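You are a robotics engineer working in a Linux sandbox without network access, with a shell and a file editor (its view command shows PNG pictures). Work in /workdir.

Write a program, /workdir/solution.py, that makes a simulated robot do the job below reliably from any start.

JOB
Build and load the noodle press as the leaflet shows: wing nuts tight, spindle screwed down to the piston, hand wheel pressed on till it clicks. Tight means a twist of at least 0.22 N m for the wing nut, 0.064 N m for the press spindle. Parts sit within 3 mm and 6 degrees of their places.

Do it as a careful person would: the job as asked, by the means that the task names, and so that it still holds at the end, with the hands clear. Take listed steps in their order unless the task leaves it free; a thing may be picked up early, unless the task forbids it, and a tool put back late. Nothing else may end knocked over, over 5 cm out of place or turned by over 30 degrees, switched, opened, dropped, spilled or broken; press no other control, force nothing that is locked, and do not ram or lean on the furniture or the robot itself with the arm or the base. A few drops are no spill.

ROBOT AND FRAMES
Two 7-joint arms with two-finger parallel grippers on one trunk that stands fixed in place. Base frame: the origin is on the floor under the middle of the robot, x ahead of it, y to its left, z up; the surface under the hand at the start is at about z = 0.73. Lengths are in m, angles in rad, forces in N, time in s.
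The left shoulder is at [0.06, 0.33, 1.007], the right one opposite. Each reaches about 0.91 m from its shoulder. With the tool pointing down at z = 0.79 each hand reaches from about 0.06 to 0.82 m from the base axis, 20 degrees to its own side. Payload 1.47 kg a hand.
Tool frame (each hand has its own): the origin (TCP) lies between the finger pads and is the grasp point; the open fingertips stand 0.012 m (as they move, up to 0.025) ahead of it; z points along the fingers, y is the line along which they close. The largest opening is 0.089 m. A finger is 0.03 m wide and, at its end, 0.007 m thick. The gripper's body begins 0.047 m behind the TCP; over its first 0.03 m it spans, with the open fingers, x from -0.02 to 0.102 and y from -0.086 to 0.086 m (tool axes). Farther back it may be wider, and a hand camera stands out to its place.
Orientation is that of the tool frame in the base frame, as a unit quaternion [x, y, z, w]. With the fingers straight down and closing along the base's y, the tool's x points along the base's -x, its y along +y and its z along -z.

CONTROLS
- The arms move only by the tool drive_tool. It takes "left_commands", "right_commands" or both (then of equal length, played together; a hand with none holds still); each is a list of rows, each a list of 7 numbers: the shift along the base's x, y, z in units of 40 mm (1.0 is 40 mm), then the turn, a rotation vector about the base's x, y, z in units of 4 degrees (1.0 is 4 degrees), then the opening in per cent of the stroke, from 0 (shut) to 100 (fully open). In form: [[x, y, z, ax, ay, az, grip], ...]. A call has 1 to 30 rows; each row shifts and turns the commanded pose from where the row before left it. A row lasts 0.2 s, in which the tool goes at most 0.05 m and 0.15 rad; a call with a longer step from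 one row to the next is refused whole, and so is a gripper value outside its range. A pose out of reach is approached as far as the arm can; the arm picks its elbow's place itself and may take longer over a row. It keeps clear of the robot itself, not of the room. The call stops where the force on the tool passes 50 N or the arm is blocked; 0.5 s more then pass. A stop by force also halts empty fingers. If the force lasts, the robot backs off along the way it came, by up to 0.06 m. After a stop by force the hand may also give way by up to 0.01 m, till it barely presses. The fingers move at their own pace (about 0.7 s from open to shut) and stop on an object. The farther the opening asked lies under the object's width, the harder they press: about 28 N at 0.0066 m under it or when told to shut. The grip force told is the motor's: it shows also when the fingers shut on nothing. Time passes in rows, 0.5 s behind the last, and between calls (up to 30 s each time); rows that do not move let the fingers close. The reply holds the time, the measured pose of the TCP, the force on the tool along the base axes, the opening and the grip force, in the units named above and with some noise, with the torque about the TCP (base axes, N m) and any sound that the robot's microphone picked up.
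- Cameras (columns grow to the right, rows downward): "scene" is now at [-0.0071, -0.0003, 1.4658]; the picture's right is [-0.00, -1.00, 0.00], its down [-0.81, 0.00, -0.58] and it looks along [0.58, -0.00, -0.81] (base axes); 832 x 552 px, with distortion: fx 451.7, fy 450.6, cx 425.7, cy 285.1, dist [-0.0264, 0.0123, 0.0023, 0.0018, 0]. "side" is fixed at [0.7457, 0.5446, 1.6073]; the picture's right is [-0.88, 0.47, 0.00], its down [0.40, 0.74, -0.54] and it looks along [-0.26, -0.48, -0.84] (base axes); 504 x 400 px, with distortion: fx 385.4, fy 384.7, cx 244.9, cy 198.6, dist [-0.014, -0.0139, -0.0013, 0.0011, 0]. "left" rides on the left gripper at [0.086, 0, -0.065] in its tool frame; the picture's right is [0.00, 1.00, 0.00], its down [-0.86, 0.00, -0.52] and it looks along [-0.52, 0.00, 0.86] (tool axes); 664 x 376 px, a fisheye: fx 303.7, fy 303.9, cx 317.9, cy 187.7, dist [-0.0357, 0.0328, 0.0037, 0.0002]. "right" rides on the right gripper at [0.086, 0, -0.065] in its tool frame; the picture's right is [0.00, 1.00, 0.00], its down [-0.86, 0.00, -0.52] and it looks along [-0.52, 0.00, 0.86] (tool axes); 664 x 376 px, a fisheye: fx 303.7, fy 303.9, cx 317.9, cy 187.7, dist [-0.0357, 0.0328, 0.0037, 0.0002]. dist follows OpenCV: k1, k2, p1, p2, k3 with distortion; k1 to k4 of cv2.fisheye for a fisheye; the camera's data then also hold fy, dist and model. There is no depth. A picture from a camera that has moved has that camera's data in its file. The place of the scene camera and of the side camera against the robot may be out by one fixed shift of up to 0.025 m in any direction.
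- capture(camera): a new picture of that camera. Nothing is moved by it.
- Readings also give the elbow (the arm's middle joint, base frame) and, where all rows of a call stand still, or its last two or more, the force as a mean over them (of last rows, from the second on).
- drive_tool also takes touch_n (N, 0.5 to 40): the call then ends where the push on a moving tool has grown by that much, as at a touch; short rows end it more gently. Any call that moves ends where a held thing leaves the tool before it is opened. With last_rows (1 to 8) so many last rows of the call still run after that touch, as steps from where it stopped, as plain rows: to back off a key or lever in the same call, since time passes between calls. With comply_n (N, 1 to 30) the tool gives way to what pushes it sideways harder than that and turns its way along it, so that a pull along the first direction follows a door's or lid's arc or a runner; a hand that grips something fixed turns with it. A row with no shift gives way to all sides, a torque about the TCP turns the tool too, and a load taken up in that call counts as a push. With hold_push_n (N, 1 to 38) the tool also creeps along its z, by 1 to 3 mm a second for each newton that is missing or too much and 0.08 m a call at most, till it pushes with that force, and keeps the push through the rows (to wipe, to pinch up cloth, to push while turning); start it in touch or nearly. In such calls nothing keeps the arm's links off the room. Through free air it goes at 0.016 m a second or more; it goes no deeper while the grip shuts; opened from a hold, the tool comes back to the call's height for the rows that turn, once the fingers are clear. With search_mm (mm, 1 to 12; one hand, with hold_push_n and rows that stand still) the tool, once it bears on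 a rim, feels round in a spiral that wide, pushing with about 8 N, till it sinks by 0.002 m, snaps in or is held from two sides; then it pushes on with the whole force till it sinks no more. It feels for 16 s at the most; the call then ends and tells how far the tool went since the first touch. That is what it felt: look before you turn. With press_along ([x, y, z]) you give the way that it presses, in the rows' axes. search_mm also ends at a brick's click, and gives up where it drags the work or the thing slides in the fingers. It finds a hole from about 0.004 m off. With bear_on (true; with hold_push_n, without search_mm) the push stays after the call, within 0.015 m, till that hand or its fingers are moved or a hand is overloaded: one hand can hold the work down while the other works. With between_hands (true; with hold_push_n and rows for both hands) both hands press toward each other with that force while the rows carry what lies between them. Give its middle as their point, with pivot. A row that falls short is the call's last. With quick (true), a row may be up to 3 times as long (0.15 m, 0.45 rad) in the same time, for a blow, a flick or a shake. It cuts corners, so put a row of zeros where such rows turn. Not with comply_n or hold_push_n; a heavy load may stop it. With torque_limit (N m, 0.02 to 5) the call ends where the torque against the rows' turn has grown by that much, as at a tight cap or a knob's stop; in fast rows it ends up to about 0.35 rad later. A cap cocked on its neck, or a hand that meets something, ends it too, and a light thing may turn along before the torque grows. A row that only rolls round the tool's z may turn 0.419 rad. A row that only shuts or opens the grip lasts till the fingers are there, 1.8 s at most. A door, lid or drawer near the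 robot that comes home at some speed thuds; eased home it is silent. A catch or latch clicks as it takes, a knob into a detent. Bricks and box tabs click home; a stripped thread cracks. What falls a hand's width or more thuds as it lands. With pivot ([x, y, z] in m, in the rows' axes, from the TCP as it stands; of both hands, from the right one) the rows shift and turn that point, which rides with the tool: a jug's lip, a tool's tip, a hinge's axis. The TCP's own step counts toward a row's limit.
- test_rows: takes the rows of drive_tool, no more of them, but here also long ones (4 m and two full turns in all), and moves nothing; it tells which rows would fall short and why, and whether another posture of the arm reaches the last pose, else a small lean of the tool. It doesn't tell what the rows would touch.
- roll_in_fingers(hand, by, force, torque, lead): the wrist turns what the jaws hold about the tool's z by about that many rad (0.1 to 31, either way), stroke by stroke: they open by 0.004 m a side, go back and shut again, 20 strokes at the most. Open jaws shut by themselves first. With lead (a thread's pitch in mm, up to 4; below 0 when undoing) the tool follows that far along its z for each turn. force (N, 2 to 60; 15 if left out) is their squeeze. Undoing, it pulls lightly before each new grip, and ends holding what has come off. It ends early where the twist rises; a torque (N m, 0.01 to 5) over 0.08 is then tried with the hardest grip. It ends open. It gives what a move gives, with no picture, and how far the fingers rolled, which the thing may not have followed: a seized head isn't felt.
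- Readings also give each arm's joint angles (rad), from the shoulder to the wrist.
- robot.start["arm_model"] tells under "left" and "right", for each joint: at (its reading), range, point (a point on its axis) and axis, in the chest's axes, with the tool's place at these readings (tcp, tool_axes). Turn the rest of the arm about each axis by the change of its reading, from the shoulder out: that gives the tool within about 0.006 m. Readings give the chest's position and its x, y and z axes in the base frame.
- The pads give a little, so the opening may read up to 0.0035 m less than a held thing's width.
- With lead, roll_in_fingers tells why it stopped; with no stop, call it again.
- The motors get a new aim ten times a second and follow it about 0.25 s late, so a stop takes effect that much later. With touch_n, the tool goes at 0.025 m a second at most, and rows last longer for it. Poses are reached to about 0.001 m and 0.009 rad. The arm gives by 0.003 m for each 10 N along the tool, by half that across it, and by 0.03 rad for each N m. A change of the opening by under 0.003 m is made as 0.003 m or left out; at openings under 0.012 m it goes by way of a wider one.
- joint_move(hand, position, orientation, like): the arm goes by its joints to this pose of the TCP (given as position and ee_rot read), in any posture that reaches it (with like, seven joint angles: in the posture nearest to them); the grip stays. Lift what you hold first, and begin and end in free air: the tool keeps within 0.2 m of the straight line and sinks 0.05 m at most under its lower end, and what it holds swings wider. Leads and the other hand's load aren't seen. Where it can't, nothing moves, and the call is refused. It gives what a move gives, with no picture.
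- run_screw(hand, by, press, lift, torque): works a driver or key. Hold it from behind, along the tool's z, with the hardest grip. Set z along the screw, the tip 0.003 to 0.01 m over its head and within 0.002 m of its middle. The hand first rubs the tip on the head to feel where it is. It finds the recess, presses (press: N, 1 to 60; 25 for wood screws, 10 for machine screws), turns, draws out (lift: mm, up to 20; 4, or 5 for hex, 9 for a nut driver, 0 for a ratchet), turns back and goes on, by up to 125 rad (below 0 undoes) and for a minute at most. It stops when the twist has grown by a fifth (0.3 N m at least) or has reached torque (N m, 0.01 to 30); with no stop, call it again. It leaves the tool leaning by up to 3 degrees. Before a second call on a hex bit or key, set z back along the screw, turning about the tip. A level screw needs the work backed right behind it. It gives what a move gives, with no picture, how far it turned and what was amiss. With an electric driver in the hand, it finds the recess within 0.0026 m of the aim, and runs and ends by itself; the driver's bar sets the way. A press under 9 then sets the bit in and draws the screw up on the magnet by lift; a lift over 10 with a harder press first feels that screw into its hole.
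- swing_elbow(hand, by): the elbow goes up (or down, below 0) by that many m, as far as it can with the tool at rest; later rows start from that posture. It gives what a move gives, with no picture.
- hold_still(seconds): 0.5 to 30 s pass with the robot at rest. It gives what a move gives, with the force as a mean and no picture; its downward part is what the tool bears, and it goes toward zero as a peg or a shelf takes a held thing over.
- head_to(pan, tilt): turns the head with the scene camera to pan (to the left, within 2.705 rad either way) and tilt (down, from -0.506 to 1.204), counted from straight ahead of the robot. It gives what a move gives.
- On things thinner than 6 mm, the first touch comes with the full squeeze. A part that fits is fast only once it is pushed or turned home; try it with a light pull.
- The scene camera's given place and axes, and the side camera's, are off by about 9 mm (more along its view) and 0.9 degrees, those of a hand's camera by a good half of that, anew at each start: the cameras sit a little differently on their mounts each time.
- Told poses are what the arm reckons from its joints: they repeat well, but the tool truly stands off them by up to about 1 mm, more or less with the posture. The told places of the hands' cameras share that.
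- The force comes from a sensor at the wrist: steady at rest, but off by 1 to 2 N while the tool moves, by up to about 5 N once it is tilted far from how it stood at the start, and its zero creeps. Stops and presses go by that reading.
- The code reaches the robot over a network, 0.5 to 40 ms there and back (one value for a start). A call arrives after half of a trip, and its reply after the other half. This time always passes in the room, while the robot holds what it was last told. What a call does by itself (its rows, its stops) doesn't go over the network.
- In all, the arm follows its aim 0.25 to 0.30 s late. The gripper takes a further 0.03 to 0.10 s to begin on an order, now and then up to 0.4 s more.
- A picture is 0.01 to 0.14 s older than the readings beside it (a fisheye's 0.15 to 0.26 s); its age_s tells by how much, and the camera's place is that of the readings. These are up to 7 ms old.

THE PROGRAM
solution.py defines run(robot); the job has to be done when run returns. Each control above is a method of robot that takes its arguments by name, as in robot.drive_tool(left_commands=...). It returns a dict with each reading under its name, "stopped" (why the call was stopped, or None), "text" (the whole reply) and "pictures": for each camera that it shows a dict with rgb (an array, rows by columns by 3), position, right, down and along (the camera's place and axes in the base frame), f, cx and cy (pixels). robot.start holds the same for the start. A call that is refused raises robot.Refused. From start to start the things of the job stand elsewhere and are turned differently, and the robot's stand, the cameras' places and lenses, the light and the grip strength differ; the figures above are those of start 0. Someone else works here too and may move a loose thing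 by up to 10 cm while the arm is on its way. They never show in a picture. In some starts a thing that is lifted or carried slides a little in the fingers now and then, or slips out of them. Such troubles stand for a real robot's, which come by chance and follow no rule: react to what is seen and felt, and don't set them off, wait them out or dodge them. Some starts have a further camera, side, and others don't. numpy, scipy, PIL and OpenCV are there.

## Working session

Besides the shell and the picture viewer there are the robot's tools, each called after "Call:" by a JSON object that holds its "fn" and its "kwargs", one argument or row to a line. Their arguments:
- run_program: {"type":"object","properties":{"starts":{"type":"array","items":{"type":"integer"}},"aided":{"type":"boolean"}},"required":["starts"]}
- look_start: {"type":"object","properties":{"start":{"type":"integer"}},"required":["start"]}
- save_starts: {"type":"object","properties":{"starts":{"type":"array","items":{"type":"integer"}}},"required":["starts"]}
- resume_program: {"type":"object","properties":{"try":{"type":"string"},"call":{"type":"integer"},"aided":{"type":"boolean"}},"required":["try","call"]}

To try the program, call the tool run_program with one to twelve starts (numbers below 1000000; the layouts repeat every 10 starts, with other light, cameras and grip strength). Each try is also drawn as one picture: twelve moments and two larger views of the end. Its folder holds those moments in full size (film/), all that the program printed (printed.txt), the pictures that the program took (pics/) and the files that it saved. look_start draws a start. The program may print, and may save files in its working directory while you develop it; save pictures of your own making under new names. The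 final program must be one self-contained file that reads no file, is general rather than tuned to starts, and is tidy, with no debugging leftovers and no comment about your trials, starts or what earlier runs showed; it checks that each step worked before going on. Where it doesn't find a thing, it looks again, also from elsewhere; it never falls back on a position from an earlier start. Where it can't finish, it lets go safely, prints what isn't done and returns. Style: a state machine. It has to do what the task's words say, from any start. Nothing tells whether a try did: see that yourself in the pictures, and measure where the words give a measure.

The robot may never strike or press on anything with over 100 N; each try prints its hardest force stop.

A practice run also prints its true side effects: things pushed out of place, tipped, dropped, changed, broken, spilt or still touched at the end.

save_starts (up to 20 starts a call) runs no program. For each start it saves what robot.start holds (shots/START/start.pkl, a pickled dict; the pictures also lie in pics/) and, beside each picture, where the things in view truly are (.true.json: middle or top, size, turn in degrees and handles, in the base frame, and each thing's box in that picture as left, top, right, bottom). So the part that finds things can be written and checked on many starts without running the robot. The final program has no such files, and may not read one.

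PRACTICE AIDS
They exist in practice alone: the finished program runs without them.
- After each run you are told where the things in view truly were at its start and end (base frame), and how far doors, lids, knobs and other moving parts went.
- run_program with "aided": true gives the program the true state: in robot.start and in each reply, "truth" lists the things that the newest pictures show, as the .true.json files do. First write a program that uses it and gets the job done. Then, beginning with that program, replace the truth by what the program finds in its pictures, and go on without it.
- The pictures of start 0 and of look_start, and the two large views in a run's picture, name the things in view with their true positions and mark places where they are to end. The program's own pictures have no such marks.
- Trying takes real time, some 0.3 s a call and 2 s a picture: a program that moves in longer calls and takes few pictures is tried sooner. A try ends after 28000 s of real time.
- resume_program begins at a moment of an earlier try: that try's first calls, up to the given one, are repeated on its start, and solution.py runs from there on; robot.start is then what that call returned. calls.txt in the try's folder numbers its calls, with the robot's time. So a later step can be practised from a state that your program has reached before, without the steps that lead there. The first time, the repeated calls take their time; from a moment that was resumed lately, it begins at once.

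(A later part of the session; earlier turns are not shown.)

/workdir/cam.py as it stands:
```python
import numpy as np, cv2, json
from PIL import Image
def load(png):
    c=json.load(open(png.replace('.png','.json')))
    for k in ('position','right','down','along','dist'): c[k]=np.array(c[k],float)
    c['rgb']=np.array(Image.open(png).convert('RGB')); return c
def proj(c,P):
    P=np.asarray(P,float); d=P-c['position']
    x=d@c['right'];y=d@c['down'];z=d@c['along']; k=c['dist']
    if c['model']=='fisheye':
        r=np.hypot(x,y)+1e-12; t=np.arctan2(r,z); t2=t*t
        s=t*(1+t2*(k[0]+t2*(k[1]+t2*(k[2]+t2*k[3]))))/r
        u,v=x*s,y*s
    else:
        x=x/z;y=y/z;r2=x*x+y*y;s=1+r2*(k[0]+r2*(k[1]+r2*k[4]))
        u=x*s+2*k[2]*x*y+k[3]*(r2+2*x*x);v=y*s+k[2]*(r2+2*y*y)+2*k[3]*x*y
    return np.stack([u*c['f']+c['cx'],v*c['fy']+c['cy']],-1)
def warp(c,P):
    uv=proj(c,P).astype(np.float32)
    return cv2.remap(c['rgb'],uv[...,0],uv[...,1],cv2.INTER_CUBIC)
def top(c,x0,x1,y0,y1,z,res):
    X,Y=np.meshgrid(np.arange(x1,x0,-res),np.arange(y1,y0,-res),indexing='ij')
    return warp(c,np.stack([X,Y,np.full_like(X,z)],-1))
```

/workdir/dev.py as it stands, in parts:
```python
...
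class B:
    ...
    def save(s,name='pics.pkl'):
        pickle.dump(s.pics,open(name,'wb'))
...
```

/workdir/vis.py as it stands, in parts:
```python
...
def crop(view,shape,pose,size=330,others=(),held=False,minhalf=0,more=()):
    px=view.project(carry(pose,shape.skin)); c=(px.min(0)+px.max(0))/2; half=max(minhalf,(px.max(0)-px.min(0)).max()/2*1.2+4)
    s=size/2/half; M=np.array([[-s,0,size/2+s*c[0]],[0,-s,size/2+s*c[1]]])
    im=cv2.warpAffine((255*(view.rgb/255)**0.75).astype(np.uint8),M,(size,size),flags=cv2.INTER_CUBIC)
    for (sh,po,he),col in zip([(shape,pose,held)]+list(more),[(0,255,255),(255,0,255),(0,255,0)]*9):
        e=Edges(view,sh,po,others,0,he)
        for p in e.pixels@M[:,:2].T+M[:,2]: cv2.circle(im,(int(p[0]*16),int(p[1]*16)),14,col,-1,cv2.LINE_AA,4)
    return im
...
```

```bash
cd /workdir && cat src/20_parts.py src/30_view.py vis.py dev.py cal0.py
```

```text
# ---------------------------------------------------------------- the parts and the hand

TABLE = 0.730
PLATE = 0.014
ROD_X, ROD_Y, ROD_TOP = 0.096, 0.015, 0.176
DIE_X, DIE_Y = 0.089, -0.035
EYE = 0.012
SIDES = (-1, 1)


def die(colour):
    return Shape(Tube(colour, 0.026, 0.021, 0.010, 0.024), Tube(colour, 0.0205, 0.017, 0, 0.0099),
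                 Tube(colour, 0.021, 0.017, 0.010, 0.013, drawn=False), Tube("dark", 0.017, 0, 0, 0.003, drawn=False))


def cross_piece(outer, inner, height):
    """The yoke or the bridge: a middle ring with a bar and an eye on either side."""
    bars = [box("steel", (side * (outer - 0.004), side * 0.086), (-0.010, 0.010), (0, EYE)) for side in SIDES]
    eyes = [Tube("steel", 0.014, 0.0055, 0, EYE, x=side * ROD_X) for side in SIDES]
    return Shape(Tube("steel", outer, inner, 0, height), *bars, *eyes)


def wing(side):
    corners = [(0.008, 0.002), (0.0205, 0.009), (0.021, 0.022), (0.012, 0.022), (0.008, 0.010)]
    return Prism("brass", [(side * x, z) for x, z in corners], -0.002, 0.002)


SHAPES = {
    "base": Shape(box("green", (-0.125, 0.125), (-0.065, 0.065), (0, PLATE)),
                  Tube("green", 0.041, 0.038, PLATE, PLATE + 0.003, y=ROD_Y),
                  *[Tube("green", 0.025, 0.022, PLATE, PLATE + 0.003, side * DIE_X, DIE_Y) for side in SIDES],
                  *[Tube("mirror", 0.004, 0, PLATE, ROD_TOP, side * ROD_X, ROD_Y) for side in SIDES]),
    "stand": Shape(box("beech", (-0.075, 0.075), (-0.035, 0.035), (0, 0.010)),
                   box("beech", (-0.0455, -0.0345), (-0.028, 0.028), (0.010, 0.020)),
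                   Tube("beech", 0.0175, 0.0065, 0.010, 0.042, x=0.045)),
    "bowl": Shape(Tube("blue", 0.045, 0.042, 0.026, 0.029), Tube("white", 0.043, 0.040, 0.016, 0.0259, drawn=False),
                  Tube("white", 0.040, 0.037, 0.003, 0.016, drawn=False), Tube("white", 0.037, 0, 0, 0.003, drawn=False)),
    "sieve": Shape(Tube("bamboo", 0.0295, 0.0265, 0, 0.038), Tube("dark", 0.0264, 0, 0.001, 0.003, drawn=False)),
    "short pillar": Shape(Tube("walnut", 0.0123, 0.0052, 0, 0.050)),
    "long pillar": Shape(Tube("walnut", 0.0123, 0.0052, 0, 0.070)),
    "yoke": cross_piece(0.029, 0.0215, EYE),
    "bridge": cross_piece(0.016, 0.0068, 0.020),
    "brass die": die("brass"),
    "copper die": die("copper"),
    "black die": die("black"),
    "seal": Shape(Tube("red", 0.020, 0.017, 0, 0.004)),
    "barrel": Shape(Tube("brass", 0.020, 0.0175, 0, 0.050)),
    "dough": Shape(Tube("white", 0.016, 0, 0, 0.048)),
    "piston": Shape(Tube("walnut", 0.0165, 0, 0, 0.024)),
    "wing nut": Shape(Tube("brass", 0.009, 0.0043, 0, 0.010), wing(-1), wing(1)),
    "spindle": Shape(Tube("steel", 0.0045, 0, 0, 0.015), Tube("steel", 0.006, 0, 0.015, 0.048),
                     Tube("steel", 0.014, 0, 0.0481, 0.064), Tube("steel", 0.005, 0, 0.0641, 0.076)),
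    "wheel": Shape(Tube("red", 0.028, 0.023, 0, 0.014), Tube("red", 0.010, 0.005, 0, 0.014),
                   Tube("dark", 0.0229, 0.0101, 0.001, 0.008, drawn=False)),
}

FULL_OPENING = 0.089


def fingertip(opening):
    """How far the fingertips stand ahead of the TCP: the fingers swing on links."""
    return np.sqrt(0.055 ** 2 - (opening / 2 - 0.009) ** 2) - 0.0296


@functools.cache
def hand_shape(opening_mm):
    half, tip = opening_mm / 2000, fingertip(opening_mm / 1000)
    knuckle = np.interp(half, (0, 0.0155, 0.029, 0.0445), (0.055, 0.068, 0.077, 0.087))
    solids = [Prism("dark", [(-0.022, -0.047), (0.022, -0.047), (0.038, -0.14), (0.038, -0.17), (-0.038, -0.17),
                             (-0.038, -0.14)], -0.053, 0.053),
              box("dark", (-0.058, -0.028), (-0.018, 0.018), (-0.135, -0.087)),
              Prism("dark", [(0.076, -0.076), (0.098, -0.063), (0.113, -0.088), (0.091, -0.101)], -0.014, 0.014),
              Prism("dark", [(0.036, -0.116), (0.082, -0.089), (0.088, -0.098), (0.038, -0.129)], -0.006, 0.006)]
    for side in SIDES:
        solids += [box("dark", (-0.015, 0.015), (side * half, side * (half + 0.007)), (tip - 0.008, tip)),
                   box("dark", (-0.016, 0.016), (side * half, side * (half + 0.013)), (tip - 0.045, tip - 0.008)),
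                   box("dark", (-0.015, 0.015), (side * half, side * (half + 0.026)), (tip - 0.066, tip - 0.042)),
                   box("dark", (-0.009, 0.009), (side * (half + 0.02), side * knuckle), (tip - 0.092, tip - 0.056))]
    return Shape(*solids)


# ---------------------------------------------------------------- pictures

def sampled(image, pixels):
    flat = pixels.reshape(-1, 2).astype(np.float32)
    padded = np.resize(flat, (-(-len(flat) // 1024), 1024, 2))
    values = cv2.remap(image, padded, None, cv2.INTER_LINEAR, borderMode=cv2.BORDER_REPLICATE)
    return values.reshape(-1, *image.shape[2:])[:len(flat)].reshape(*pixels.shape[:-1], *image.shape[2:])


class View:
    """One picture of a hand camera, with the hand's pose and opening when it was taken."""

    def __init__(self, picture, tool, opening, mount):
        axes = np.column_stack([picture["right"], picture["down"], picture["along"]])
        self.told = frame(picture["position"], Rotation.from_matrix(axes).as_matrix())
        self.pose = self.told @ mount
        self.tool, self.opening = tool, opening
        self.focal = np.array([picture["f"], picture["fy"]])
        self.centre = np.array([picture["cx"], picture["cy"]])
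        self.lens = np.r_[np.asarray(picture["dist"])[::-1], 1.0]
        self.rgb = np.asarray(picture["rgb"])
        self.smooth = cv2.GaussianBlur(self.rgb.astype(np.float32), (0, 0), 0.8)
        dx, dy = (cv2.Sobel(self.smooth, cv2.CV_32F, *order, scale=1 / 8) for order in ((1, 0), (0, 1)))
        self.tensor = np.dstack([(dx * dx).sum(2), (dx * dy).sum(2), (dy * dy).sum(2),
                                 (0.025 * (self.smooth.mean(2) + 40)) ** 2])
        self.open_sky = self.unmasked()

    @property
    def eye(self):
        return self.pose[:3, 3]

    def project(self, points):
        local = (points - self.eye) @ self.pose[:3, :3]
        across = np.hypot(local[..., 0], local[..., 1]) + 1e-12
        angle = np.minimum(np.arctan2(across, local[..., 2]), 1.5)
        return local[..., :2] * (angle * np.polyval(self.lens, angle * angle) / across)[..., None] * self.focal + self.centre

    def rays(self, pixels):
        """Unit directions in the camera's own axes."""
        flat = (pixels - self.centre) / self.focal
        bent = np.linalg.norm(flat, axis=1) + 1e-12
        angle = bent
        for _ in range(8):
            angle = bent / np.polyval(self.lens, angle * angle)
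        return np.column_stack([flat * (np.sin(angle) / bent)[:, None], np.cos(angle)])

    def unmasked(self):
        """1 where the picture shows the room, 0 on the fingers and outside the lens's circle."""
        mask = np.zeros(self.rgb.shape[:2], np.float32)
        cv2.circle(mask, tuple(int(c) for c in self.centre), int(1.03 * self.focal[0]), 1, -1)
        mask[:2] = mask[-2:] = mask[:, :2] = mask[:, -2:] = 0
        for solid in hand_shape(round(1000 * self.opening)).solids[4:]:
            outline = cv2.convexHull(self.project(carry(self.tool, solid.edges()[:, :3])).astype(np.int32))
            cv2.fillConvexPoly(mask, outline, 0)
        return cv2.erode(mask, np.ones((5, 5)))

    def covers(self, pixels):
        return sampled(self.open_sky, pixels) > 0.99


class Edges:
    """The visible edges of a shape in one view, each with the picture's edges that lie across it."""

    def __init__(self, view, shape, pose, others, reach, held=False):
        local = shape.edges(carry(np.linalg.inv(pose), view.eye))
        points, tangents = carry(pose, local[:, :3]), local[:, 3:] @ pose[:3, :3].T
        pixels = view.project(points)
        along = view.project(points + 1e-4 * tangents) - pixels
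        scale = np.linalg.norm(view.focal) / np.sqrt(2) / np.linalg.norm(points - view.eye, axis=1)
        length = np.linalg.norm(along, axis=1)
        seen = (length > 0.25e-4 * scale) & (view.covers(pixels) | held)
        blockers = [(shape, pose), *others] + [(hand_shape(round(1000 * view.opening)), view.tool)] * held
        for blocker, where in blockers:
            seen[seen] = ~blocker.hides(where, points[seen], view.eye - 0.03 * (view.eye - pose[:3, 3]))
        self.view, self.points, self.pixels, self.scale = view, points[seen], pixels[seen], scale[seen]
        self.normals = along[seen, ::-1] * (1, -1) / length[seen, None]
        moved = np.stack([view.project(self.points + 1e-4 * axis) - self.pixels for axis in np.eye(3)], 1)
        self.slopes = (moved * self.normals[:, None]).sum(2) / 1e-4
        self.offsets, self.weights = self.crossings(int(reach * scale.max()) + 4) if seen.any() else [np.zeros((0, 6))] * 2

    def crossings(self, span):
        """Offsets (pixels) and weights of the six clearest picture edges along each normal."""
        steps = np.arange(-span, span + 1)
        xx, xy, yy, noise = np.moveaxis(
            sampled(self.view.tensor, self.pixels[:, None] + steps[:, None] * self.normals[:, None]), 2, 0)
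        nx, ny = self.normals[:, :1], self.normals[:, 1:]
        energy = np.maximum(xx * nx * nx + 2 * xy * nx * ny + yy * ny * ny, 0)
        clarity = np.maximum(2 * energy - xx - yy, 0) / (xx + yy + 3 * noise)
        before, here, after = (np.sqrt(energy[:, k:len(steps) - 2 + k]) for k in range(3))
        weights = clarity[:, 1:-1] * ((here > before) & (here >= after))
        offsets = steps[1:-1] + np.clip(0.5 * (after - before) / np.maximum(2 * here - before - after, 1e-6), -0.5, 0.5)
        best = np.argsort(-weights, axis=1)[:, :6]
        return np.take_along_axis(offsets, best, 1), np.take_along_axis(weights, best, 1)

    def jacobian(self, origin):
        """How each edge moves across itself, in pixels, as the shape shifts and turns about the origin."""
        return np.hstack([self.slopes, np.cross(self.points - origin, self.slopes)])


def agreement(offsets, weights, moves, blur):
    return weights * np.exp(-0.5 * ((offsets - moves[..., None]) / blur) ** 2)


def aligned(jacobian, offsets, weights, start, stiffness, blurs):
    """The parameters that lay the model's edges on the picture's, by soft matching with a shrinking blur."""
    step = start
    for blur in blurs:
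        match = agreement(offsets, weights, jacobian @ step, blur)
        total = match.sum(1)
        target, trust = (match * offsets).sum(1) / (total + 1e-9), total / (total + 0.15)
        step = np.linalg.solve(jacobian.T @ (jacobian * trust[:, None]) + np.diag(stiffness), jacobian.T @ (trust * target))
    return step


ON_TABLE = np.eye(6)[[0, 1, 5]]
SLIDING = np.eye(6)[:2]
FREE = np.eye(6)


def fit(shape, pose, views, freedoms, reach, others=(), held=False):
    """The pose, within reach of the given one, whose edges match the views best, and the share that match."""
    score = 0.0
    for scan in (reach, 0.0015, 0.0):
        edges = [Edges(view, shape, pose, others, scan, held) for view in views]
        offsets, weights = np.vstack([e.offsets for e in edges]), np.vstack([e.weights for e in edges])
        if len(offsets) < 12:
            return pose, 0.0
        jacobian = np.vstack([e.jacobian(pose[:3, 3]) for e in edges]) @ freedoms.T
        step = np.zeros(len(freedoms))
        if scan > 0.0015:
            pitch = max(0.0007, scan / 8)
            trials = grid(*[spaced(-scan, scan, pitch)] * 2)
            few = slice(None, None, 1 + len(offsets) // 600)
            blur = max(1.0, 0.6 * pitch * np.concatenate([e.scale for e in edges]).mean())
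            scores = agreement(offsets[few], weights[few], trials @ jacobian[few, :2].T, blur).max(2).mean(1)
            step[:2] = trials[scores.argmax()]
        stiffness = np.where(np.abs(freedoms[:, 3:]).sum(1) > 0, 1 / 0.1 ** 2, 1 / 0.003 ** 2)
        step = aligned(jacobian, offsets, weights, step, stiffness, [2.0] * 4 + [1.4] * 4 + [1.0] * 5 if scan else [0.9] * 5)
        pose = twisted(pose, step @ freedoms)
        score = float(agreement(offsets, weights, jacobian @ step, 1.0).max(1).mean())
    return pose, score


import glob,pickle,json,time,sys
from PIL import Image
exec(''.join(open(f).read() for f in sorted(glob.glob('/workdir/src/*.py'))))
def mkview(c,mount=np.eye(4)):
    h=c['cam']; r=c['read']
    return View(c,frame(r[h+'_position'],Rotation.from_quat(r[h+'_ee_rot']).as_matrix()),r[h+'_width'],mount)
def crop(view,shape,pose,size=330,others=(),held=False,minhalf=0,more=()):
    px=view.project(carry(pose,shape.skin)); c=(px.min(0)+px.max(0))/2; half=max(minhalf,(px.max(0)-px.min(0)).max()/2*1.2+4)
    s=size/2/half; M=np.array([[-s,0,size/2+s*c[0]],[0,-s,size/2+s*c[1]]])
    im=cv2.warpAffine((255*(view.rgb/255)**0.75).astype(np.uint8),M,(size,size),flags=cv2.INTER_CUBIC)
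    for (sh,po,he),col in zip([(shape,pose,held)]+list(more),[(0,255,255),(255,0,255),(0,255,0)]*9):
        e=Edges(view,sh,po,others,0,he)
        for p in e.pixels@M[:,:2].T+M[:,2]: cv2.circle(im,(int(p[0]*16),int(p[1]*16)),14,col,-1,cv2.LINE_AA,4)
    return im
def sheet(ims,n,f='/workdir/tmp/a.png'):
    ims=list(ims)
    while len(ims)%n: ims.append(ims[0]*0)
    Image.fromarray(np.vstack([np.hstack(ims[k:k+n]) for k in range(0,len(ims),n)])).save(f)
def label(im,t):
    cv2.putText(im,t,(3,14),cv2.FONT_HERSHEY_SIMPLEX,0.45,(255,255,255),3); cv2.putText(im,t,(3,14),cv2.FONT_HERSHEY_SIMPLEX,0.45,(200,0,0),1); return im
import numpy as np, pickle, time
from scipy.spatial.transform import Rotation as Rot
def orient(psi,lean=0.0):
    # psi: heading of tool x (deg); lean>0: body leans toward the camera side
    return Rot.from_euler('z',psi,degrees=True)*Rot.from_euler('y',lean,degrees=True)*Rot.from_euler('x',180,degrees=True)
class B:
    def __init__(s,robot):
        s.r=robot; s.last=robot.start; s.pics=[]; s.grip={'left':100,'right':100}
        s.psi={}
        for h in ('left','right'):
            p,R=s.pose(h); y=R.as_matrix()[:,1]; a=np.degrees(np.arctan2(y[1],y[0]))+90
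            sg=1 if h=='left' else -1
            az=np.degrees(np.arctan2(p[1]-0.33*sg,p[0]-0.06))
            want=az+sg*np.degrees(s.last[h+'_joint angles'][6])
            s.psi[h]=a+360*np.round((want-a)/360)
    def pose(s,h):
        return np.array(s.last[h+'_position']),Rot.from_quat(s.last[h+'_ee_rot'])
    def rows(s,h,p,psi,lean,grip,v,w):
        p0,R0=s.pose(h); M=R0.as_matrix()
        lean0=np.degrees(np.arctan2(-M[2,0],-M[2,2]))
        a=np.degrees(np.arctan2(M[1,1],M[0,1]))+90; s.psi[h]=a+360*np.round((s.psi[h]-a)/360)
        d=np.array(p)-p0; ang=np.radians(np.hypot(psi-s.psi[h],lean-lean0))
        n=int(max(1,np.ceil(np.linalg.norm(d)/v),np.ceil(ang/w)))
        rows=[];Rp=R0
        for i in range(1,n+1):
            R=orient(s.psi[h]+(psi-s.psi[h])*i/n,lean0+(lean-lean0)*i/n)
            rows.append(list(d/n/0.04)+list(np.degrees((R*Rp.inv()).as_rotvec())/4)+[grip]);Rp=R
        s.psi[h]=psi
        return rows
    def go(s,h,p,psi=None,lean=0,grip=None,v=0.04,w=0.12,settle=2,quiet=False,**kw):
        if psi is None: psi=s.psi[h]
        if grip is None: grip=s.grip[h]
        s.grip[h]=grip
        rows=s.rows(h,p,psi,lean,grip,v,w)+[[0]*6+[grip]]*settle
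        for k in range(0,len(rows),30):
            s.last=s.r.drive_tool(**{h+'_commands':rows[k:k+30]},**kw)
            if s.last['stopped']: break
        if not quiet: s.show(h,p)
        return s.last
    def show(s,h,p=None):
        L=s.last
        print(h,None if p is None else np.round(p,4).tolist(),'->',L[h+'_position'],'F',L[h+'_contact_force'],'T',L[h+'_torque'],'w',L[h+'_width'],L[h+'_finger_force'],'q',L[h+'_joint angles'],L['stopped'],'t',L['time'],*[l for l in L['text'].split('\n') if ':' not in l or l.startswith('sound')])
    def cap(s,h,tag=''):
        t=time.time(); r=s.r.capture(camera=h); s.tcap=getattr(s,'tcap',0)+time.time()-t; c=dict(r['pictures'][h]); c['cam']=h; c['tag']=tag; c['truth']=r.get('truth')
        c['read']={k:v for k,v in s.last.items() if k not in('pictures','truth','text')}
        s.pics.append(c); return c
    def save(s,name='pics.pkl'):
        pickle.dump(s.pics,open(name,'wb'))
    def look(s,h,t,psi,lean,d,tag='',safe=0.98):
        R=orient(psi,lean); p=np.array(t)-R.apply(np.array([0.086,0,-0.065])+d*np.array([-0.517,0,0.856]))
        q=s.pose(h)[0]
        if safe:
            s.go(h,[q[0],q[1],max(q[2],safe)],lean=s.lean.get(h,0),quiet=True,settle=0)
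            s.go(h,[p[0],p[1],max(p[2],safe)],psi,lean,quiet=True,settle=0)
        s.go(h,p,psi,lean,quiet=True,settle=3); s.lean[h]=lean
        s.last=s.r.hold_still(seconds=0.5)
        e=np.linalg.norm(s.pose(h)[0]-p)
        if e>0.003 or s.last['stopped']: print('short',tag,e)
        c=s.cap(h,tag); c['target']=t; return c
    lean={}
from cam import *
import pickle,sys,time
from scipy.spatial.transform import Rotation as Rot
from scipy.optimize import least_squares
def rays(c,uv):
    x=(uv[:,0]-c['cx'])/c['f'];y=(uv[:,1]-c['cy'])/c['fy'];d=np.hypot(x,y)+1e-12;t=d.copy();k=c['dist']
    for _ in range(8):
        t2=t*t;t=d/(1+t2*(k[0]+t2*(k[1]+t2*(k[2]+t2*k[3]))))
    return np.stack([np.sin(t)*x/d,np.sin(t)*y/d,np.cos(t)],-1)
def axes(c):
    M=np.stack([c['right'],c['down'],c['along']],1); U,_,V=np.linalg.svd(M); return U@V
def feats(c):
    g=cv2.cvtColor(c['rgb'],cv2.COLOR_RGB2GRAY)
    m=np.full(g.shape,255,np.uint8); m[245:,:230]=0; m[245:,405:]=0
    yy,xx=np.mgrid[:g.shape[0],:g.shape[1]]; m[np.hypot(xx-c['cx'],yy-c['cy'])>310]=0
    k,d=cv2.SIFT_create(contrastThreshold=0.02,enable_precise_upscale=True).detectAndCompute(g,m)
    return rays(c,np.array([p.pt for p in k])),d
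def calib(P,per=False):
    F=[feats(c) for c in P]; I=[];J=[];A=[];Bv=[]
    for i in range(len(P)):
        for j in range(i):
            for m,n in cv2.BFMatcher().knnMatch(F[i][1],F[j][1],k=2):
                if m.distance<0.75*n.distance: I.append(i);J.append(j);A.append(F[i][0][m.queryIdx]);Bv.append(F[j][0][m.trainIdx])
    I,J,A,Bv=map(np.array,(I,J,A,Bv))
    R=np.array([axes(c) for c in P]);T=np.array([c['position'] for c in P])
    def res(x,keep=slice(None)):
        Rc=R@Rot.from_rotvec(x[:3]).as_matrix();Tc=T+R@x[3:6]
        if len(x)>6:
            e=x[6:].reshape(-1,6); Tc=Tc+e[:,:3]; Rc=Rot.from_rotvec(e[:,3:]).as_matrix()@Rc
        a=np.einsum('nij,nj->ni',Rc[I[keep]],A[keep]);b=np.einsum('nij,nj->ni',Rc[J[keep]],Bv[keep]);t=Tc[J[keep]]-Tc[I[keep]]
        return 303*np.einsum('ni,ni->n',np.cross(a,b),t)/np.sqrt((np.cross(a,t)**2).sum(1)+(np.cross(b,t)**2).sum(1))
    x=np.zeros(6)
    for gate,sc in((25,3),(5,1),(2.5,0.5)):
        keep=np.abs(res(x))<gate
        x=least_squares(res,x,args=(keep,),loss='cauchy',f_scale=sc,x_scale=1e-3).x
    r=res(x,keep); print('n',keep.sum(),len(keep),'rot',np.degrees(x[:3]).round(3),'t',(x[3:]*1e3).round(2),'mad',np.median(abs(r)).round(3),end=' | ')
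    x2=np.r_[x,np.zeros(6*len(P))]; w=np.tile([1/0.0005]*3+[1/0.001]*3,len(P))*0.3
    x2=least_squares(lambda x:np.r_[res(x,keep),x[6:]*w],x2,loss='soft_l1',f_scale=0.5,x_scale=1e-3).x
    e=x2[6:].reshape(-1,6)
    print('rot',np.degrees(x2[:3]).round(3),'t',(x2[3:6]*1e3).round(2),'mad',np.median(abs(res(x2,keep))).round(3),'e',(e.std(0)*1e3).round(2))
    return x2[:6]
if __name__=='__main__':
  for i in range(6):
    P=pickle.load(open(f'runs/005_start{i}/pics.pkl','rb'))
    for h in('left','right'):
        t=time.time();calib([c for c in P if c['cam']==h])
```

View /workdir/start0/pics/000_scene.png

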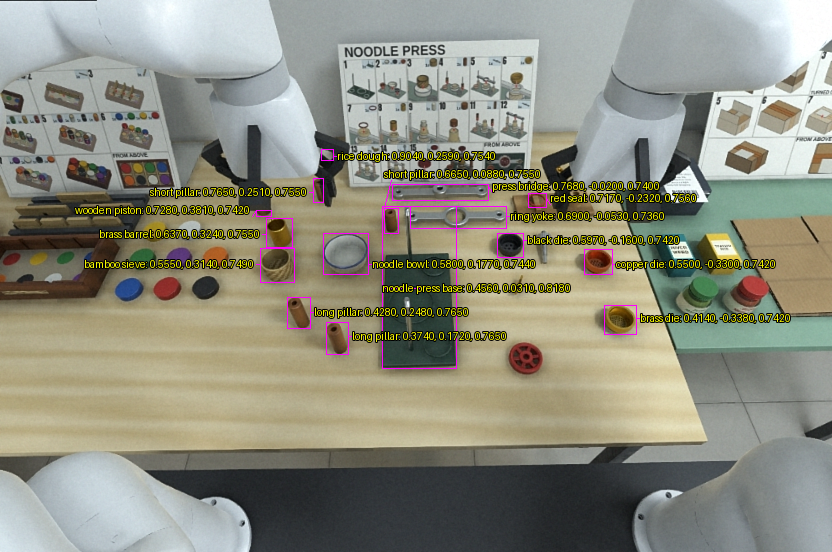

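```bash
cd /workdir && cat shots/0/pics/*scene.true.json | head -c 3000; ls shots/0 shots/0/pics; ls runs runs/006_start0 runs/006_start0/pics | head -80; cat mont.py; ls pics tmp
```

```text
{"time_s": 0.0, "things": [{"name": "noodle press base", "centre": [0.456, 0.031, 0.818], "size": [0.25, 0.13, 0.176], "yaw": 1.0, "tilt": 0, "foot_top_z": [0.73, 0.906], "box": [382, 206, 456, 368]}, {"name": "noodle bowl", "centre": [0.58, 0.177, 0.744], "size": [0.09, 0.088, 0.029], "yaw": -83.0, "tilt": 0, "foot_top_z": [0.73, 0.759], "box": [323, 233, 368, 274]}, {"name": "bamboo sieve", "centre": [0.555, 0.314, 0.749], "size": [0.059, 0.059, 0.038], "yaw": -61.0, "tilt": 0, "foot_top_z": [0.73, 0.768], "box": [260, 248, 294, 282]}, {"name": "short pillar", "centre": [0.665, 0.088, 0.755], "size": [0.025, 0.024, 0.05], "yaw": -99.0, "tilt": 0, "foot_top_z": [0.73, 0.78], "box": [384, 208, 398, 233]}, {"name": "long pillar", "centre": [0.428, 0.248, 0.765], "size": [0.025, 0.024, 0.07], "yaw": -55.0, "tilt": 0, "foot_top_z": [0.73, 0.8], "box": [287, 297, 310, 328]}, {"name": "short pillar", "centre": [0.765, 0.251, 0.755], "size": [0.025, 0.024, 0.05], "yaw": 142.0, "tilt": 0, "foot_top_z": [0.73, 0.78], "box": [313, 178, 323, 202]}, {"name": "long pillar", "centre": [0.374, 0.172, 0.765], "size": [0.025, 0.024, 0.07], "yaw": 70.0, "tilt": 0, "foot_top_z": [0.73, 0.8], "box": [326, 322, 348, 354]}, {"name": "ring yoke", "centre": [0.69, -0.053, 0.736], "size": [0.22, 0.059, 0.012], "yaw": -90.0, "tilt": 0, "foot_top_z": [0.73, 0.742], "box": [410, 206, 506, 228]}, {"name": "press bridge", "centre": [0.768, -0.02, 0.74], "size": [0.22, 0.032, 0.02], "yaw": -90.0, "tilt": 0, "foot_top_z": [0.73, 0.75], "box": [392, 184, 488, 200]}, {"name": "brass die", "centre": [0.414, -0.338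, 0.742], "size": [0.052, 0.052, 0.024], "yaw": 101.0, "tilt": 0, "foot_top_z": [0.73, 0.754], "box": [604, 305, 636, 334]}, {"name": "copper die", "centre": [0.55, -0.33, 0.742], "size": [0.052, 0.052, 0.024], "yaw": 149.0, "tilt": 0, "foot_top_z": [0.73, 0.754], "box": [584, 249, 612, 274]}, {"name": "black die", "centre": [0.597, -0.16, 0.742], "size": [0.052, 0.052, 0.024], "yaw": 90.0, "tilt": 0, "foot_top_z": [0.73, 0.754], "box": [497, 233, 523, 257]}, {"name": "red seal", "centre": [0.717, -0.232, 0.756], "size": [0.04, 0.04, 0.004], "yaw": -87.0, "tilt": 0, "foot_top_z": [0.754, 0.758], "box": [528, 193, 546, 207]}, {"name": "brass barrel", "centre": [0.637, 0.324, 0.755], "size": [0.04, 0.04, 0.05], "yaw": 178.0, "tilt": 0, "foot_top_z": [0.73, 0.78], "box": [266, 218, 292, 247]}, {"name": "rice dough", "centre": [0.904, 0.259, 0.754], "size": [0.032, 0.032, 0.048], "yaw": -66.0, "tilt": 0, "foot_top_z": [0.73, 0.778], "box": [321, 149, 333, 160]}, {"name": "wooden piston", "centre": [0.728, 0.381, 0.742], "size": [0.033, 0.033, 0.024], "yaw": 96.0, "tilt": 0, "foot_top_z": [0.73, 0.754], "box": [256, 210, 271, 216]}]}shots/0:
pics
start.pkl

shots/0/pics:
000_left.json
000_left.png
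000_left.true.json
000_right.json
000_right.png
000_right.true.json
000_scene.json
000_scene.png
000_scene.true.json
000_side.json
000_side.png
000_side.true.json
runs:
002_start0
003_start0
005_start0
005_start1
005_start2
005_start3
005_start4
005_start5
005_start6
005_start7
005_start8
005_start9
006_start0
007_start0

runs/006_start0:
calls.txt
film
film.png
pics
pics.pkl
printed.txt
solution.py

runs/006_start0/pics:
000_left.json
000_left.png
000_right.json
000_right.png
000_scene.json
000_scene.png
000_side.json
000_side.png
007_right.json
007_right.png
013_right.json
013_right.png
019_right.json
019_right.png
026_right.json
026_right.png
033_right.json
033_right.png
039_right.json
039_right.png
046_right.json
046_right.png
053_right.json
053_right.png
059_right.json
059_right.png
066_right.json
066_right.png
073_right.json
073_right.png
079_right.json
079_right.png
085_right.json
085_right.png
091_right.json
091_right.png
097_right.json
097_right.png
103_right.json
103_right.png
110_right.json
110_right.png
115_right.json
115_right.png
122_right.json
122_right.png
128_right.json
128_right.png
133_right.json
133_right.png
140_right.json
140_right.png
147_right.json
147_right.png
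import sys
from PIL import Image, ImageDraw
out=sys.argv[1]; cols=int(sys.argv[2]); sc=float(sys.argv[3]); fs=sys.argv[4:]
ims=[Image.open(f).convert('RGB') for f in fs]
ims=[i.resize((int(i.width*sc),int(i.height*sc)),Image.LANCZOS) for i in ims]
w=max(i.width for i in ims);h=max(i.height for i in ims)
W=Image.new('RGB',(w*cols,h*((len(ims)+cols-1)//cols)))
for k,i in enumerate(ims):
    ImageDraw.Draw(i).text((3,3),fs[k].split('/')[-1],fill=(255,0,255))
    W.paste(i,((k%cols)*w,(k//cols)*h))
W.save(out)
pics:

tmp:
a.png
b.png
cal_start0.pkl
m0.png
m1.png
m2.png
```

```bash
cd /workdir && ls runs/002_start0/pics runs/003_start0/pics | head -60; python3 -c "
import pickle
P=pickle.load(open('runs/006_start0/pics.pkl','rb'))
print([(i,c['cam'],c['tag']) for i,c in enumerate(P)])"
```

```text
runs/002_start0/pics:
000_left.json
000_left.png
000_right.json
000_right.png
000_scene.json
000_scene.png
000_side.json
000_side.png
003_right.json
003_right.png
006_right.json
006_right.png
008_right.json
008_right.png
010_right.json
010_right.png
013_right.json
013_right.png
015_right.json
015_right.png
017_right.json
017_right.png
020_right.json
020_right.png
022_right.json
022_right.png
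024_right.json
024_right.png

runs/003_start0/pics:
000_left.json
000_left.png
000_right.json
000_right.png
000_scene.json
000_scene.png
000_side.json
000_side.png
004_scene.json
004_scene.png
007_left.json
007_left.png
011_left.json
011_left.png
014_left.json
014_left.png
018_left.json
018_left.png
[(0, 'right', 'wheel'), (1, 'right', 'wheel'), (2, 'right', 'wheel'), (3, 'right', 'nut'), (4, 'right', 'nut'), (5, 'right', 'nut'), (6, 'right', 'spindle'), (7, 'right', 'spindle'), (8, 'right', 'spindle'), (9, 'right', 'brass'), (10, 'right', 'brass'), (11, 'right', 'black'), (12, 'right', 'black'), (13, 'right', 'seal'), (14, 'right', 'seal'), (15, 'right', 'seal'), (16, 'right', 'socket'), (17, 'right', 'socket'), (18, 'right', 'socket'), (19, 'right', 'yoke'), (20, 'right', 'yoke'), (21, 'right', 'bridge'), (22, 'right', 'rod'), (23, 'right', 'base'), (24, 'right', 'base'), (25, 'left', 'bowl'), (26, 'left', 'bowl'), (27, 'left', 'sieve'), (28, 'left', 'sieve'), (29, 'left', 'barrel'), (30, 'left', 'barrel'), (31, 'left', 'piston'), (32, 'left', 'piston'), (33, 'left', 'long'), (34, 'left', 'long'), (35, 'left', 'dough')]
```

```bash
cd /workdir && python3 -c "
from PIL import Image
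import glob
fs=sorted(glob.glob('runs/002_start0/pics/0[0-9][0-9]_right.png'))[1:]
ims=[Image.open(f).rotate(180) for f in fs]
W=Image.new('RGB',(332*4,188*3))
for k,i in enumerate(ims): W.paste(i.resize((332,188)),((k%4)*332,(k//4)*188))
W.save('tmp/a.png')
print(fs)"
```

```text
['runs/002_start0/pics/003_right.png', 'runs/002_start0/pics/006_right.png', 'runs/002_start0/pics/008_right.png', 'runs/002_start0/pics/010_right.png', 'runs/002_start0/pics/013_right.png', 'runs/002_start0/pics/015_right.png', 'runs/002_start0/pics/017_right.png', 'runs/002_start0/pics/020_right.png', 'runs/002_start0/pics/022_right.png', 'runs/002_start0/pics/024_right.png']
```

View /workdir/tmp/a.png

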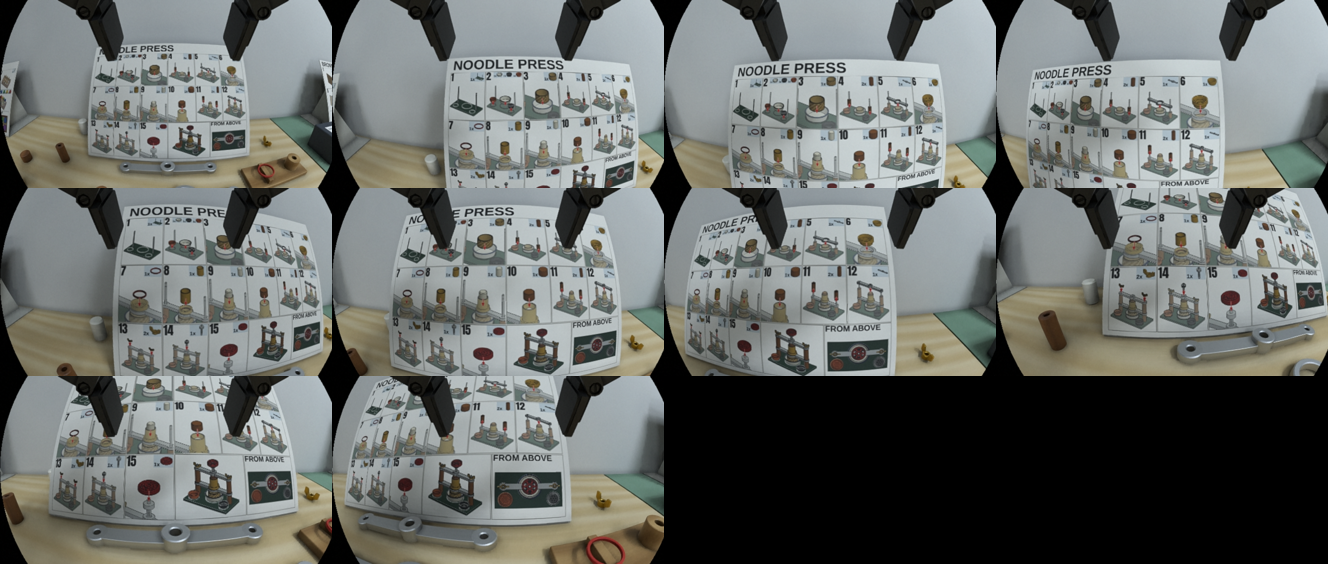

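```bash
cd /workdir && python3 -c "
from PIL import Image
a=Image.open('runs/002_start0/pics/022_right.png').rotate(180).crop((100,40,580,300)).resize((1440,780),Image.LANCZOS)
b=Image.open('runs/002_start0/pics/015_right.png').rotate(180).crop((100,60,580,300)).resize((1440,720),Image.LANCZOS)
W=Image.new('RGB',(1440,1500)); W.paste(b,(0,0)); W.paste(a,(0,720)); W.save('tmp/a.png')"
```

```text
(no output)
```

View /workdir/tmp/a.png

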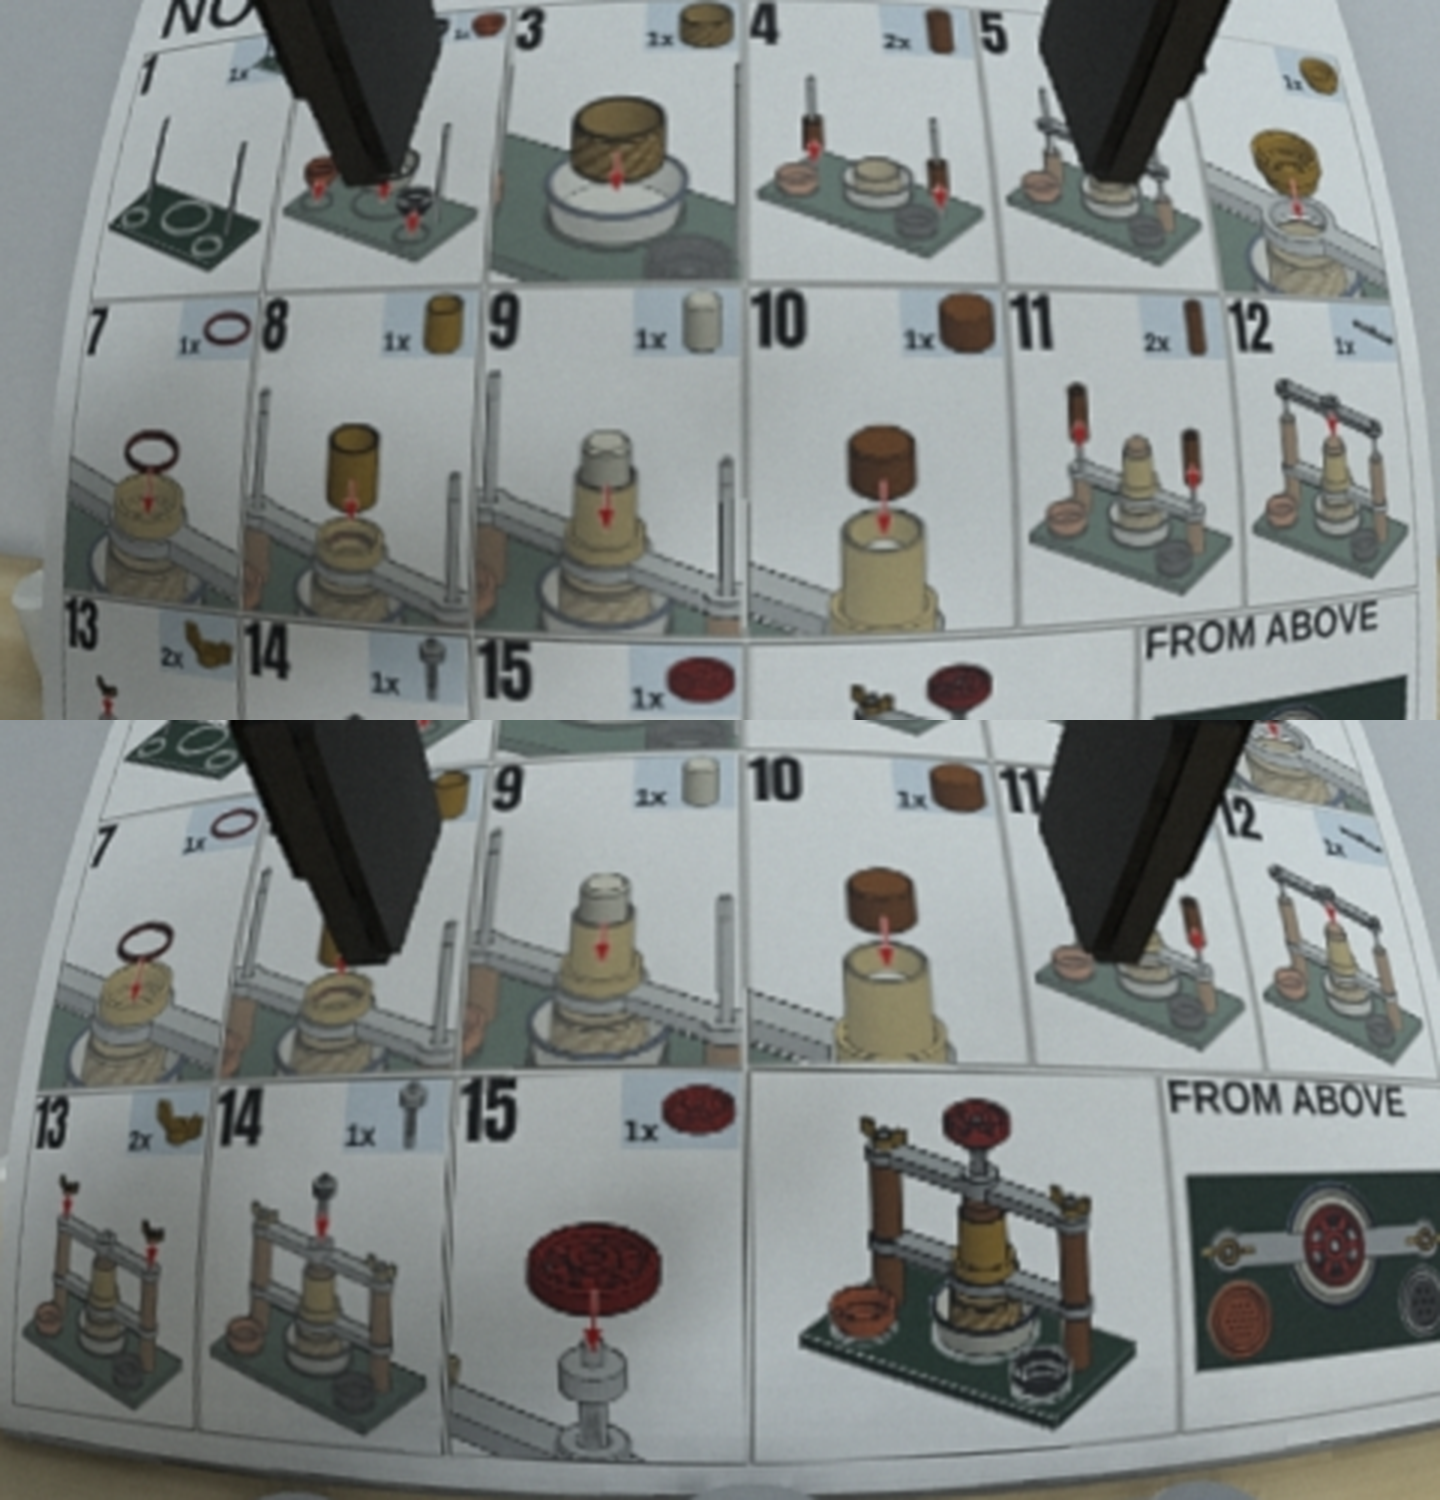

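```bash
cd /workdir && cat meas3.py && cat cam.py
```

```text
from vis import *
A=pickle.load(open('tmp/cal_start0.pkl','rb')); A=A[1:]
V=[mkview(c) for c in A]
m=1e-3
def base(d): return Shape(box("green",(-d['L']*m,d['L']*m),(-d['W']*m,d['W']*m),(0,d['P']*m)),Tube("green",d['Ro']*m,d['Ri']*m,d['P']*m,d['rh']*m,y=d['RY']*m),
   *[Tube("green",d['ro']*m,d['ri']*m,d['P']*m,d['rh']*m,s*d['DX']*m,d['DY']*m) for s in SIDES],*[Tube("m",d['r']*m,0,d['P']*m,d['top']*m,s*d['RX']*m,d['RY']*m) for s in SIDES])
def stand(d): return Shape(box("b",(-d['L']*m,d['L']*m),(-d['W']*m,d['W']*m),(0,d['P']*m)),box("b",(d['x0']*m,d['x1']*m),(-d['w']*m,d['w']*m),(d['P']*m,d['h']*m)),Tube("b",d['ro']*m,d['ri']*m,d['P']*m,d['H']*m,x=d['x']*m))
def tube(d): return Shape(Tube('a',d['ro']*m,d.get('ri',0)*m,d.get('z',0)*m,d['h']*m))
def dief(d): return Shape(Tube('a',d['ro']*m,d['ri']*m,d['z']*m,d['h']*m),Tube('a',d['r2']*m,0.017,0,d['z']*m-1e-4))
def cp(d): return Shape(Tube("s",d['ro']*m,d['ri']*m,0,d['H']*m+1e-5),*[box("s",(s*(d['ro']*m-0.004),s*0.086),(-d['w']*m,d['w']*m),(0,d['h']*m)) for s in SIDES],*[Tube("s",d['eo']*m,d['ei']*m,0,d['h']*m,x=s*d['X']*m) for s in SIDES])
def nut(d): return Shape(Tube('a',d['ro']*m,d['ri']*m,0,d['h']*m),*[Prism('a',[(s*x*m,z*m) for x,z in((8,d['z0']),(d['x1'],d['z1']),(d['x2'],d['z2']),(d['x3'],d['z2']),(8,d['z4']))],-d['t']*m,d['t']*m) for s in SIDES])
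def spin(d): return Shape(Tube("s",d['r0']*m,0,0,d['z0']*m),Tube("s",d['r1']*m,0,d['z0']*m,d['z1']*m),Tube("s",d['r2']*m,0,d['z1']*m+2e-4,d['z2']*m),Tube("s",d['r3']*m,0,d['z2']*m+2e-4,d['z3']*m))
def wheel(d): return Shape(Tube("r",d['ro']*m,d['ri']*m,0,d['h']*m),Tube("r",d['ho']*m,d['hi']*m,0,d['hh']*m),Tube("d",d['ri']*m-1e-4,d['ho']*m+1e-4,0.001,0.009,drawn=False))
def bowl(d): return Shape(Tube('a',d['ro']*m,d['ri']*m,d['z']*m,d['h']*m),Tube('a',d['fo']*m,0,0,d['fz']*m),Tube('a',0.0415,0.0405,0.014,0.025,drawn=False))
S=standing
M={'base':(base,dict(L=125,W=65,P=13,Ro=41,Ri=38,rh=16,RY=15,ro=25,ri=22,DX=89,DY=-35,r=4,top=176,RX=96),[S(.456,.031,.73,1)],ON_TABLE),
'stand':(stand,dict(L=85,W=35,P=10,x0=-45.5,x1=-34.5,w=28,h=20,ro=17,ri=6.5,H=40,x=45),[S(.7194,-.2725,.73,-87.5)],ON_TABLE),
'seal':(tube,dict(ro=20,ri=17,z=24,h=28),[S(.717,-.232,.73)],SLIDING),
'sieve':(tube,dict(ro=29.5,ri=26.5,h=38),[S(.555,.314,.73)],SLIDING),
'short':(tube,dict(ro=12.3,ri=5.2,h=50),[S(.665,.088,.73),S(.765,.251,.73)],SLIDING),
'long':(tube,dict(ro=12.3,ri=5.2,h=70),[S(.428,.248,.73),S(.374,.172,.73)],SLIDING),
'barrel':(tube,dict(ro=20,ri=17.5,h=50),[S(.637,.324,.73)],SLIDING),
'dough':(tube,dict(ro=16,h=48),[S(.904,.259,.73)],SLIDING),
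'piston':(tube,dict(ro=16.5,h=24),[S(.728,.381,.73)],SLIDING),
'die':(dief,dict(ro=26,ri=21,z=10,h=24,r2=20),[S(.414,-.338,.73),S(.55,-.33,.73),S(.597,-.16,.73)],SLIDING),
'yoke':(cp,dict(ro=29,ri=21.5,H=12,w=10,h=12,eo=14,ei=5.5,X=96),[S(.6895,-.0526,.73,-90.5)],ON_TABLE),
'bridge':(cp,dict(ro=16,ri=6.8,H=20,w=10,h=12,eo=14,ei=5.5,X=96),[S(.7674,-.0192,.73,-90)],ON_TABLE),
'nut':(nut,dict(ro=9,ri=4.3,h=10,z0=2,x1=20,z1=9,x2=20.5,z2=21,x3=12,z4=10,t=2),[S(.4965,-.164,.73,-24.4)],ON_TABLE),
'spindle':(spin,dict(r0=4.5,z0=15,r1=6,z1=50,r2=14,z2=64,r3=5,z3=76),[frame((0.5572,-0.2268,0.7349))@turn('ZY',-5.6,79.8)],FREE),
'wheel':(wheel,dict(ro=28,ri=23,h=14,ho=10,hi=5,hh=14),[S(.361,-.123,.73)],SLIDING),
'bowl':(bowl,dict(ro=45,ri=41.5,z=26,h=29,fo=36,fz=3),[S(.580,.177,.73)],SLIDING)}
b,d,P,fr=M['wheel']; P[0],s=fit(b(d),P[0],[V[18+i] for i in(2,23,24)],fr,0.025); print(P[0][:3,3],s)
for it in range(5):
    idx={};n=12+6*len(V); stiff=[1/0.003**2]*3+[1/0.01**2]*3; stiff=stiff*2+([4/0.0005**2]*3+[4/0.001**2]*3)*len(V)
    for k,(b,d,P,fr) in M.items():
        idx[k]=n; n+=len(d)+len(P)*len(fr); stiff+=[2.0]*len(d)+[1/0.003**2 if f[3:].sum()==0 else 100 for f in fr]*len(P)
    Js=[];O=[];W=[]
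    for k,(b,d,P,fr) in M.items():
        sh=b(d); pert=[b({**d,a:d[a]+0.002}) for a in d]
        for j,p in enumerate(P):
            for i,v in enumerate(V):
                if np.linalg.norm(v.eye-p[:3,3])>0.36: continue
                e=Edges(v,sh,p,[],0.002)
                if len(e.points)<10: continue
                J=np.zeros((len(e.points),n),np.float32); eye=carry(np.linalg.inv(p),v.eye)
                for a,s2 in enumerate(pert):
                    q=carry(p,s2.edges(eye)[:,:3]); dd,ii=cKDTree(q).query(e.points); J[:,idx[k]+a]=((q[ii]-e.points)*e.slopes).sum(1)/0.002*(dd<2e-5)
                o=idx[k]+len(d)+j*len(fr); J[:,o:o+len(fr)]=e.jacobian(p[:3,3])@fr.T
                Jc=-e.jacobian(v.eye); J[:,12+6*i:18+6*i]=Jc; R=v.pose[:3,:3]; o=6*(A[i]['cam']=='right')
                J[:,o:o+3]=Jc[:,:3]@R; J[:,o+3:o+6]=Jc[:,3:]@R
                Js.append(J);O.append(e.offsets);W.append(e.weights)
    J=np.vstack(Js).astype(float);O=np.vstack(O);W=np.vstack(W)
    x=aligned(J,O,W,np.zeros(n),np.array(stiff),[2,2,1.5,1.5,1,1] if it<2 else [1,1,.8,.8,.7])
    print(it,len(J),agreement(O,W,J@x,1).max(1).mean().round(3),(x[:12]*1e3).round(2),(x[12:12+6*len(V)].reshape(-1,6).std(0)*1e3).round(2))
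    for i,v in enumerate(V):
        o=6*(A[i]['cam']=='right'); v.pose=v.pose@twisted(np.eye(4),x[o:o+6])
    for k,(b,d,P,fr) in M.items():
        for a,key in enumerate(d): d[key]+=x[idx[k]+a]
        for j in range(len(P)): o=idx[k]+len(d)+j*len(fr); P[j]=twisted(P[j],x[o:o+len(fr)]@fr)
for k,(b,d,P,fr) in M.items(): print(k,{a:round(float(v),1) for a,v in d.items()},[p[:3,3].round(4).tolist() for p in P])
import numpy as np, cv2, json
from PIL import Image
def load(png):
    c=json.load(open(png.replace('.png','.json')))
    for k in ('position','right','down','along','dist'): c[k]=np.array(c[k],float)
    c['rgb']=np.array(Image.open(png).convert('RGB')); return c
def proj(c,P):
    P=np.asarray(P,float); d=P-c['position']
    x=d@c['right'];y=d@c['down'];z=d@c['along']; k=c['dist']
    if c['model']=='fisheye':
        r=np.hypot(x,y)+1e-12; t=np.arctan2(r,z); t2=t*t
        s=t*(1+t2*(k[0]+t2*(k[1]+t2*(k[2]+t2*k[3]))))/r
        u,v=x*s,y*s
    else:
        x=x/z;y=y/z;r2=x*x+y*y;s=1+r2*(k[0]+r2*(k[1]+r2*k[4]))
        u=x*s+2*k[2]*x*y+k[3]*(r2+2*x*x);v=y*s+k[2]*(r2+2*y*y)+2*k[3]*x*y
    return np.stack([u*c['f']+c['cx'],v*c['fy']+c['cy']],-1)
def warp(c,P):
    uv=proj(c,P).astype(np.float32)
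    return cv2.remap(c['rgb'],uv[...,0],uv[...,1],cv2.INTER_CUBIC)
def top(c,x0,x1,y0,y1,z,res):
    X,Y=np.meshgrid(np.arange(x1,x0,-res),np.arange(y1,y0,-res),indexing='ij')
    return warp(c,np.stack([X,Y,np.full_like(X,z)],-1))
```

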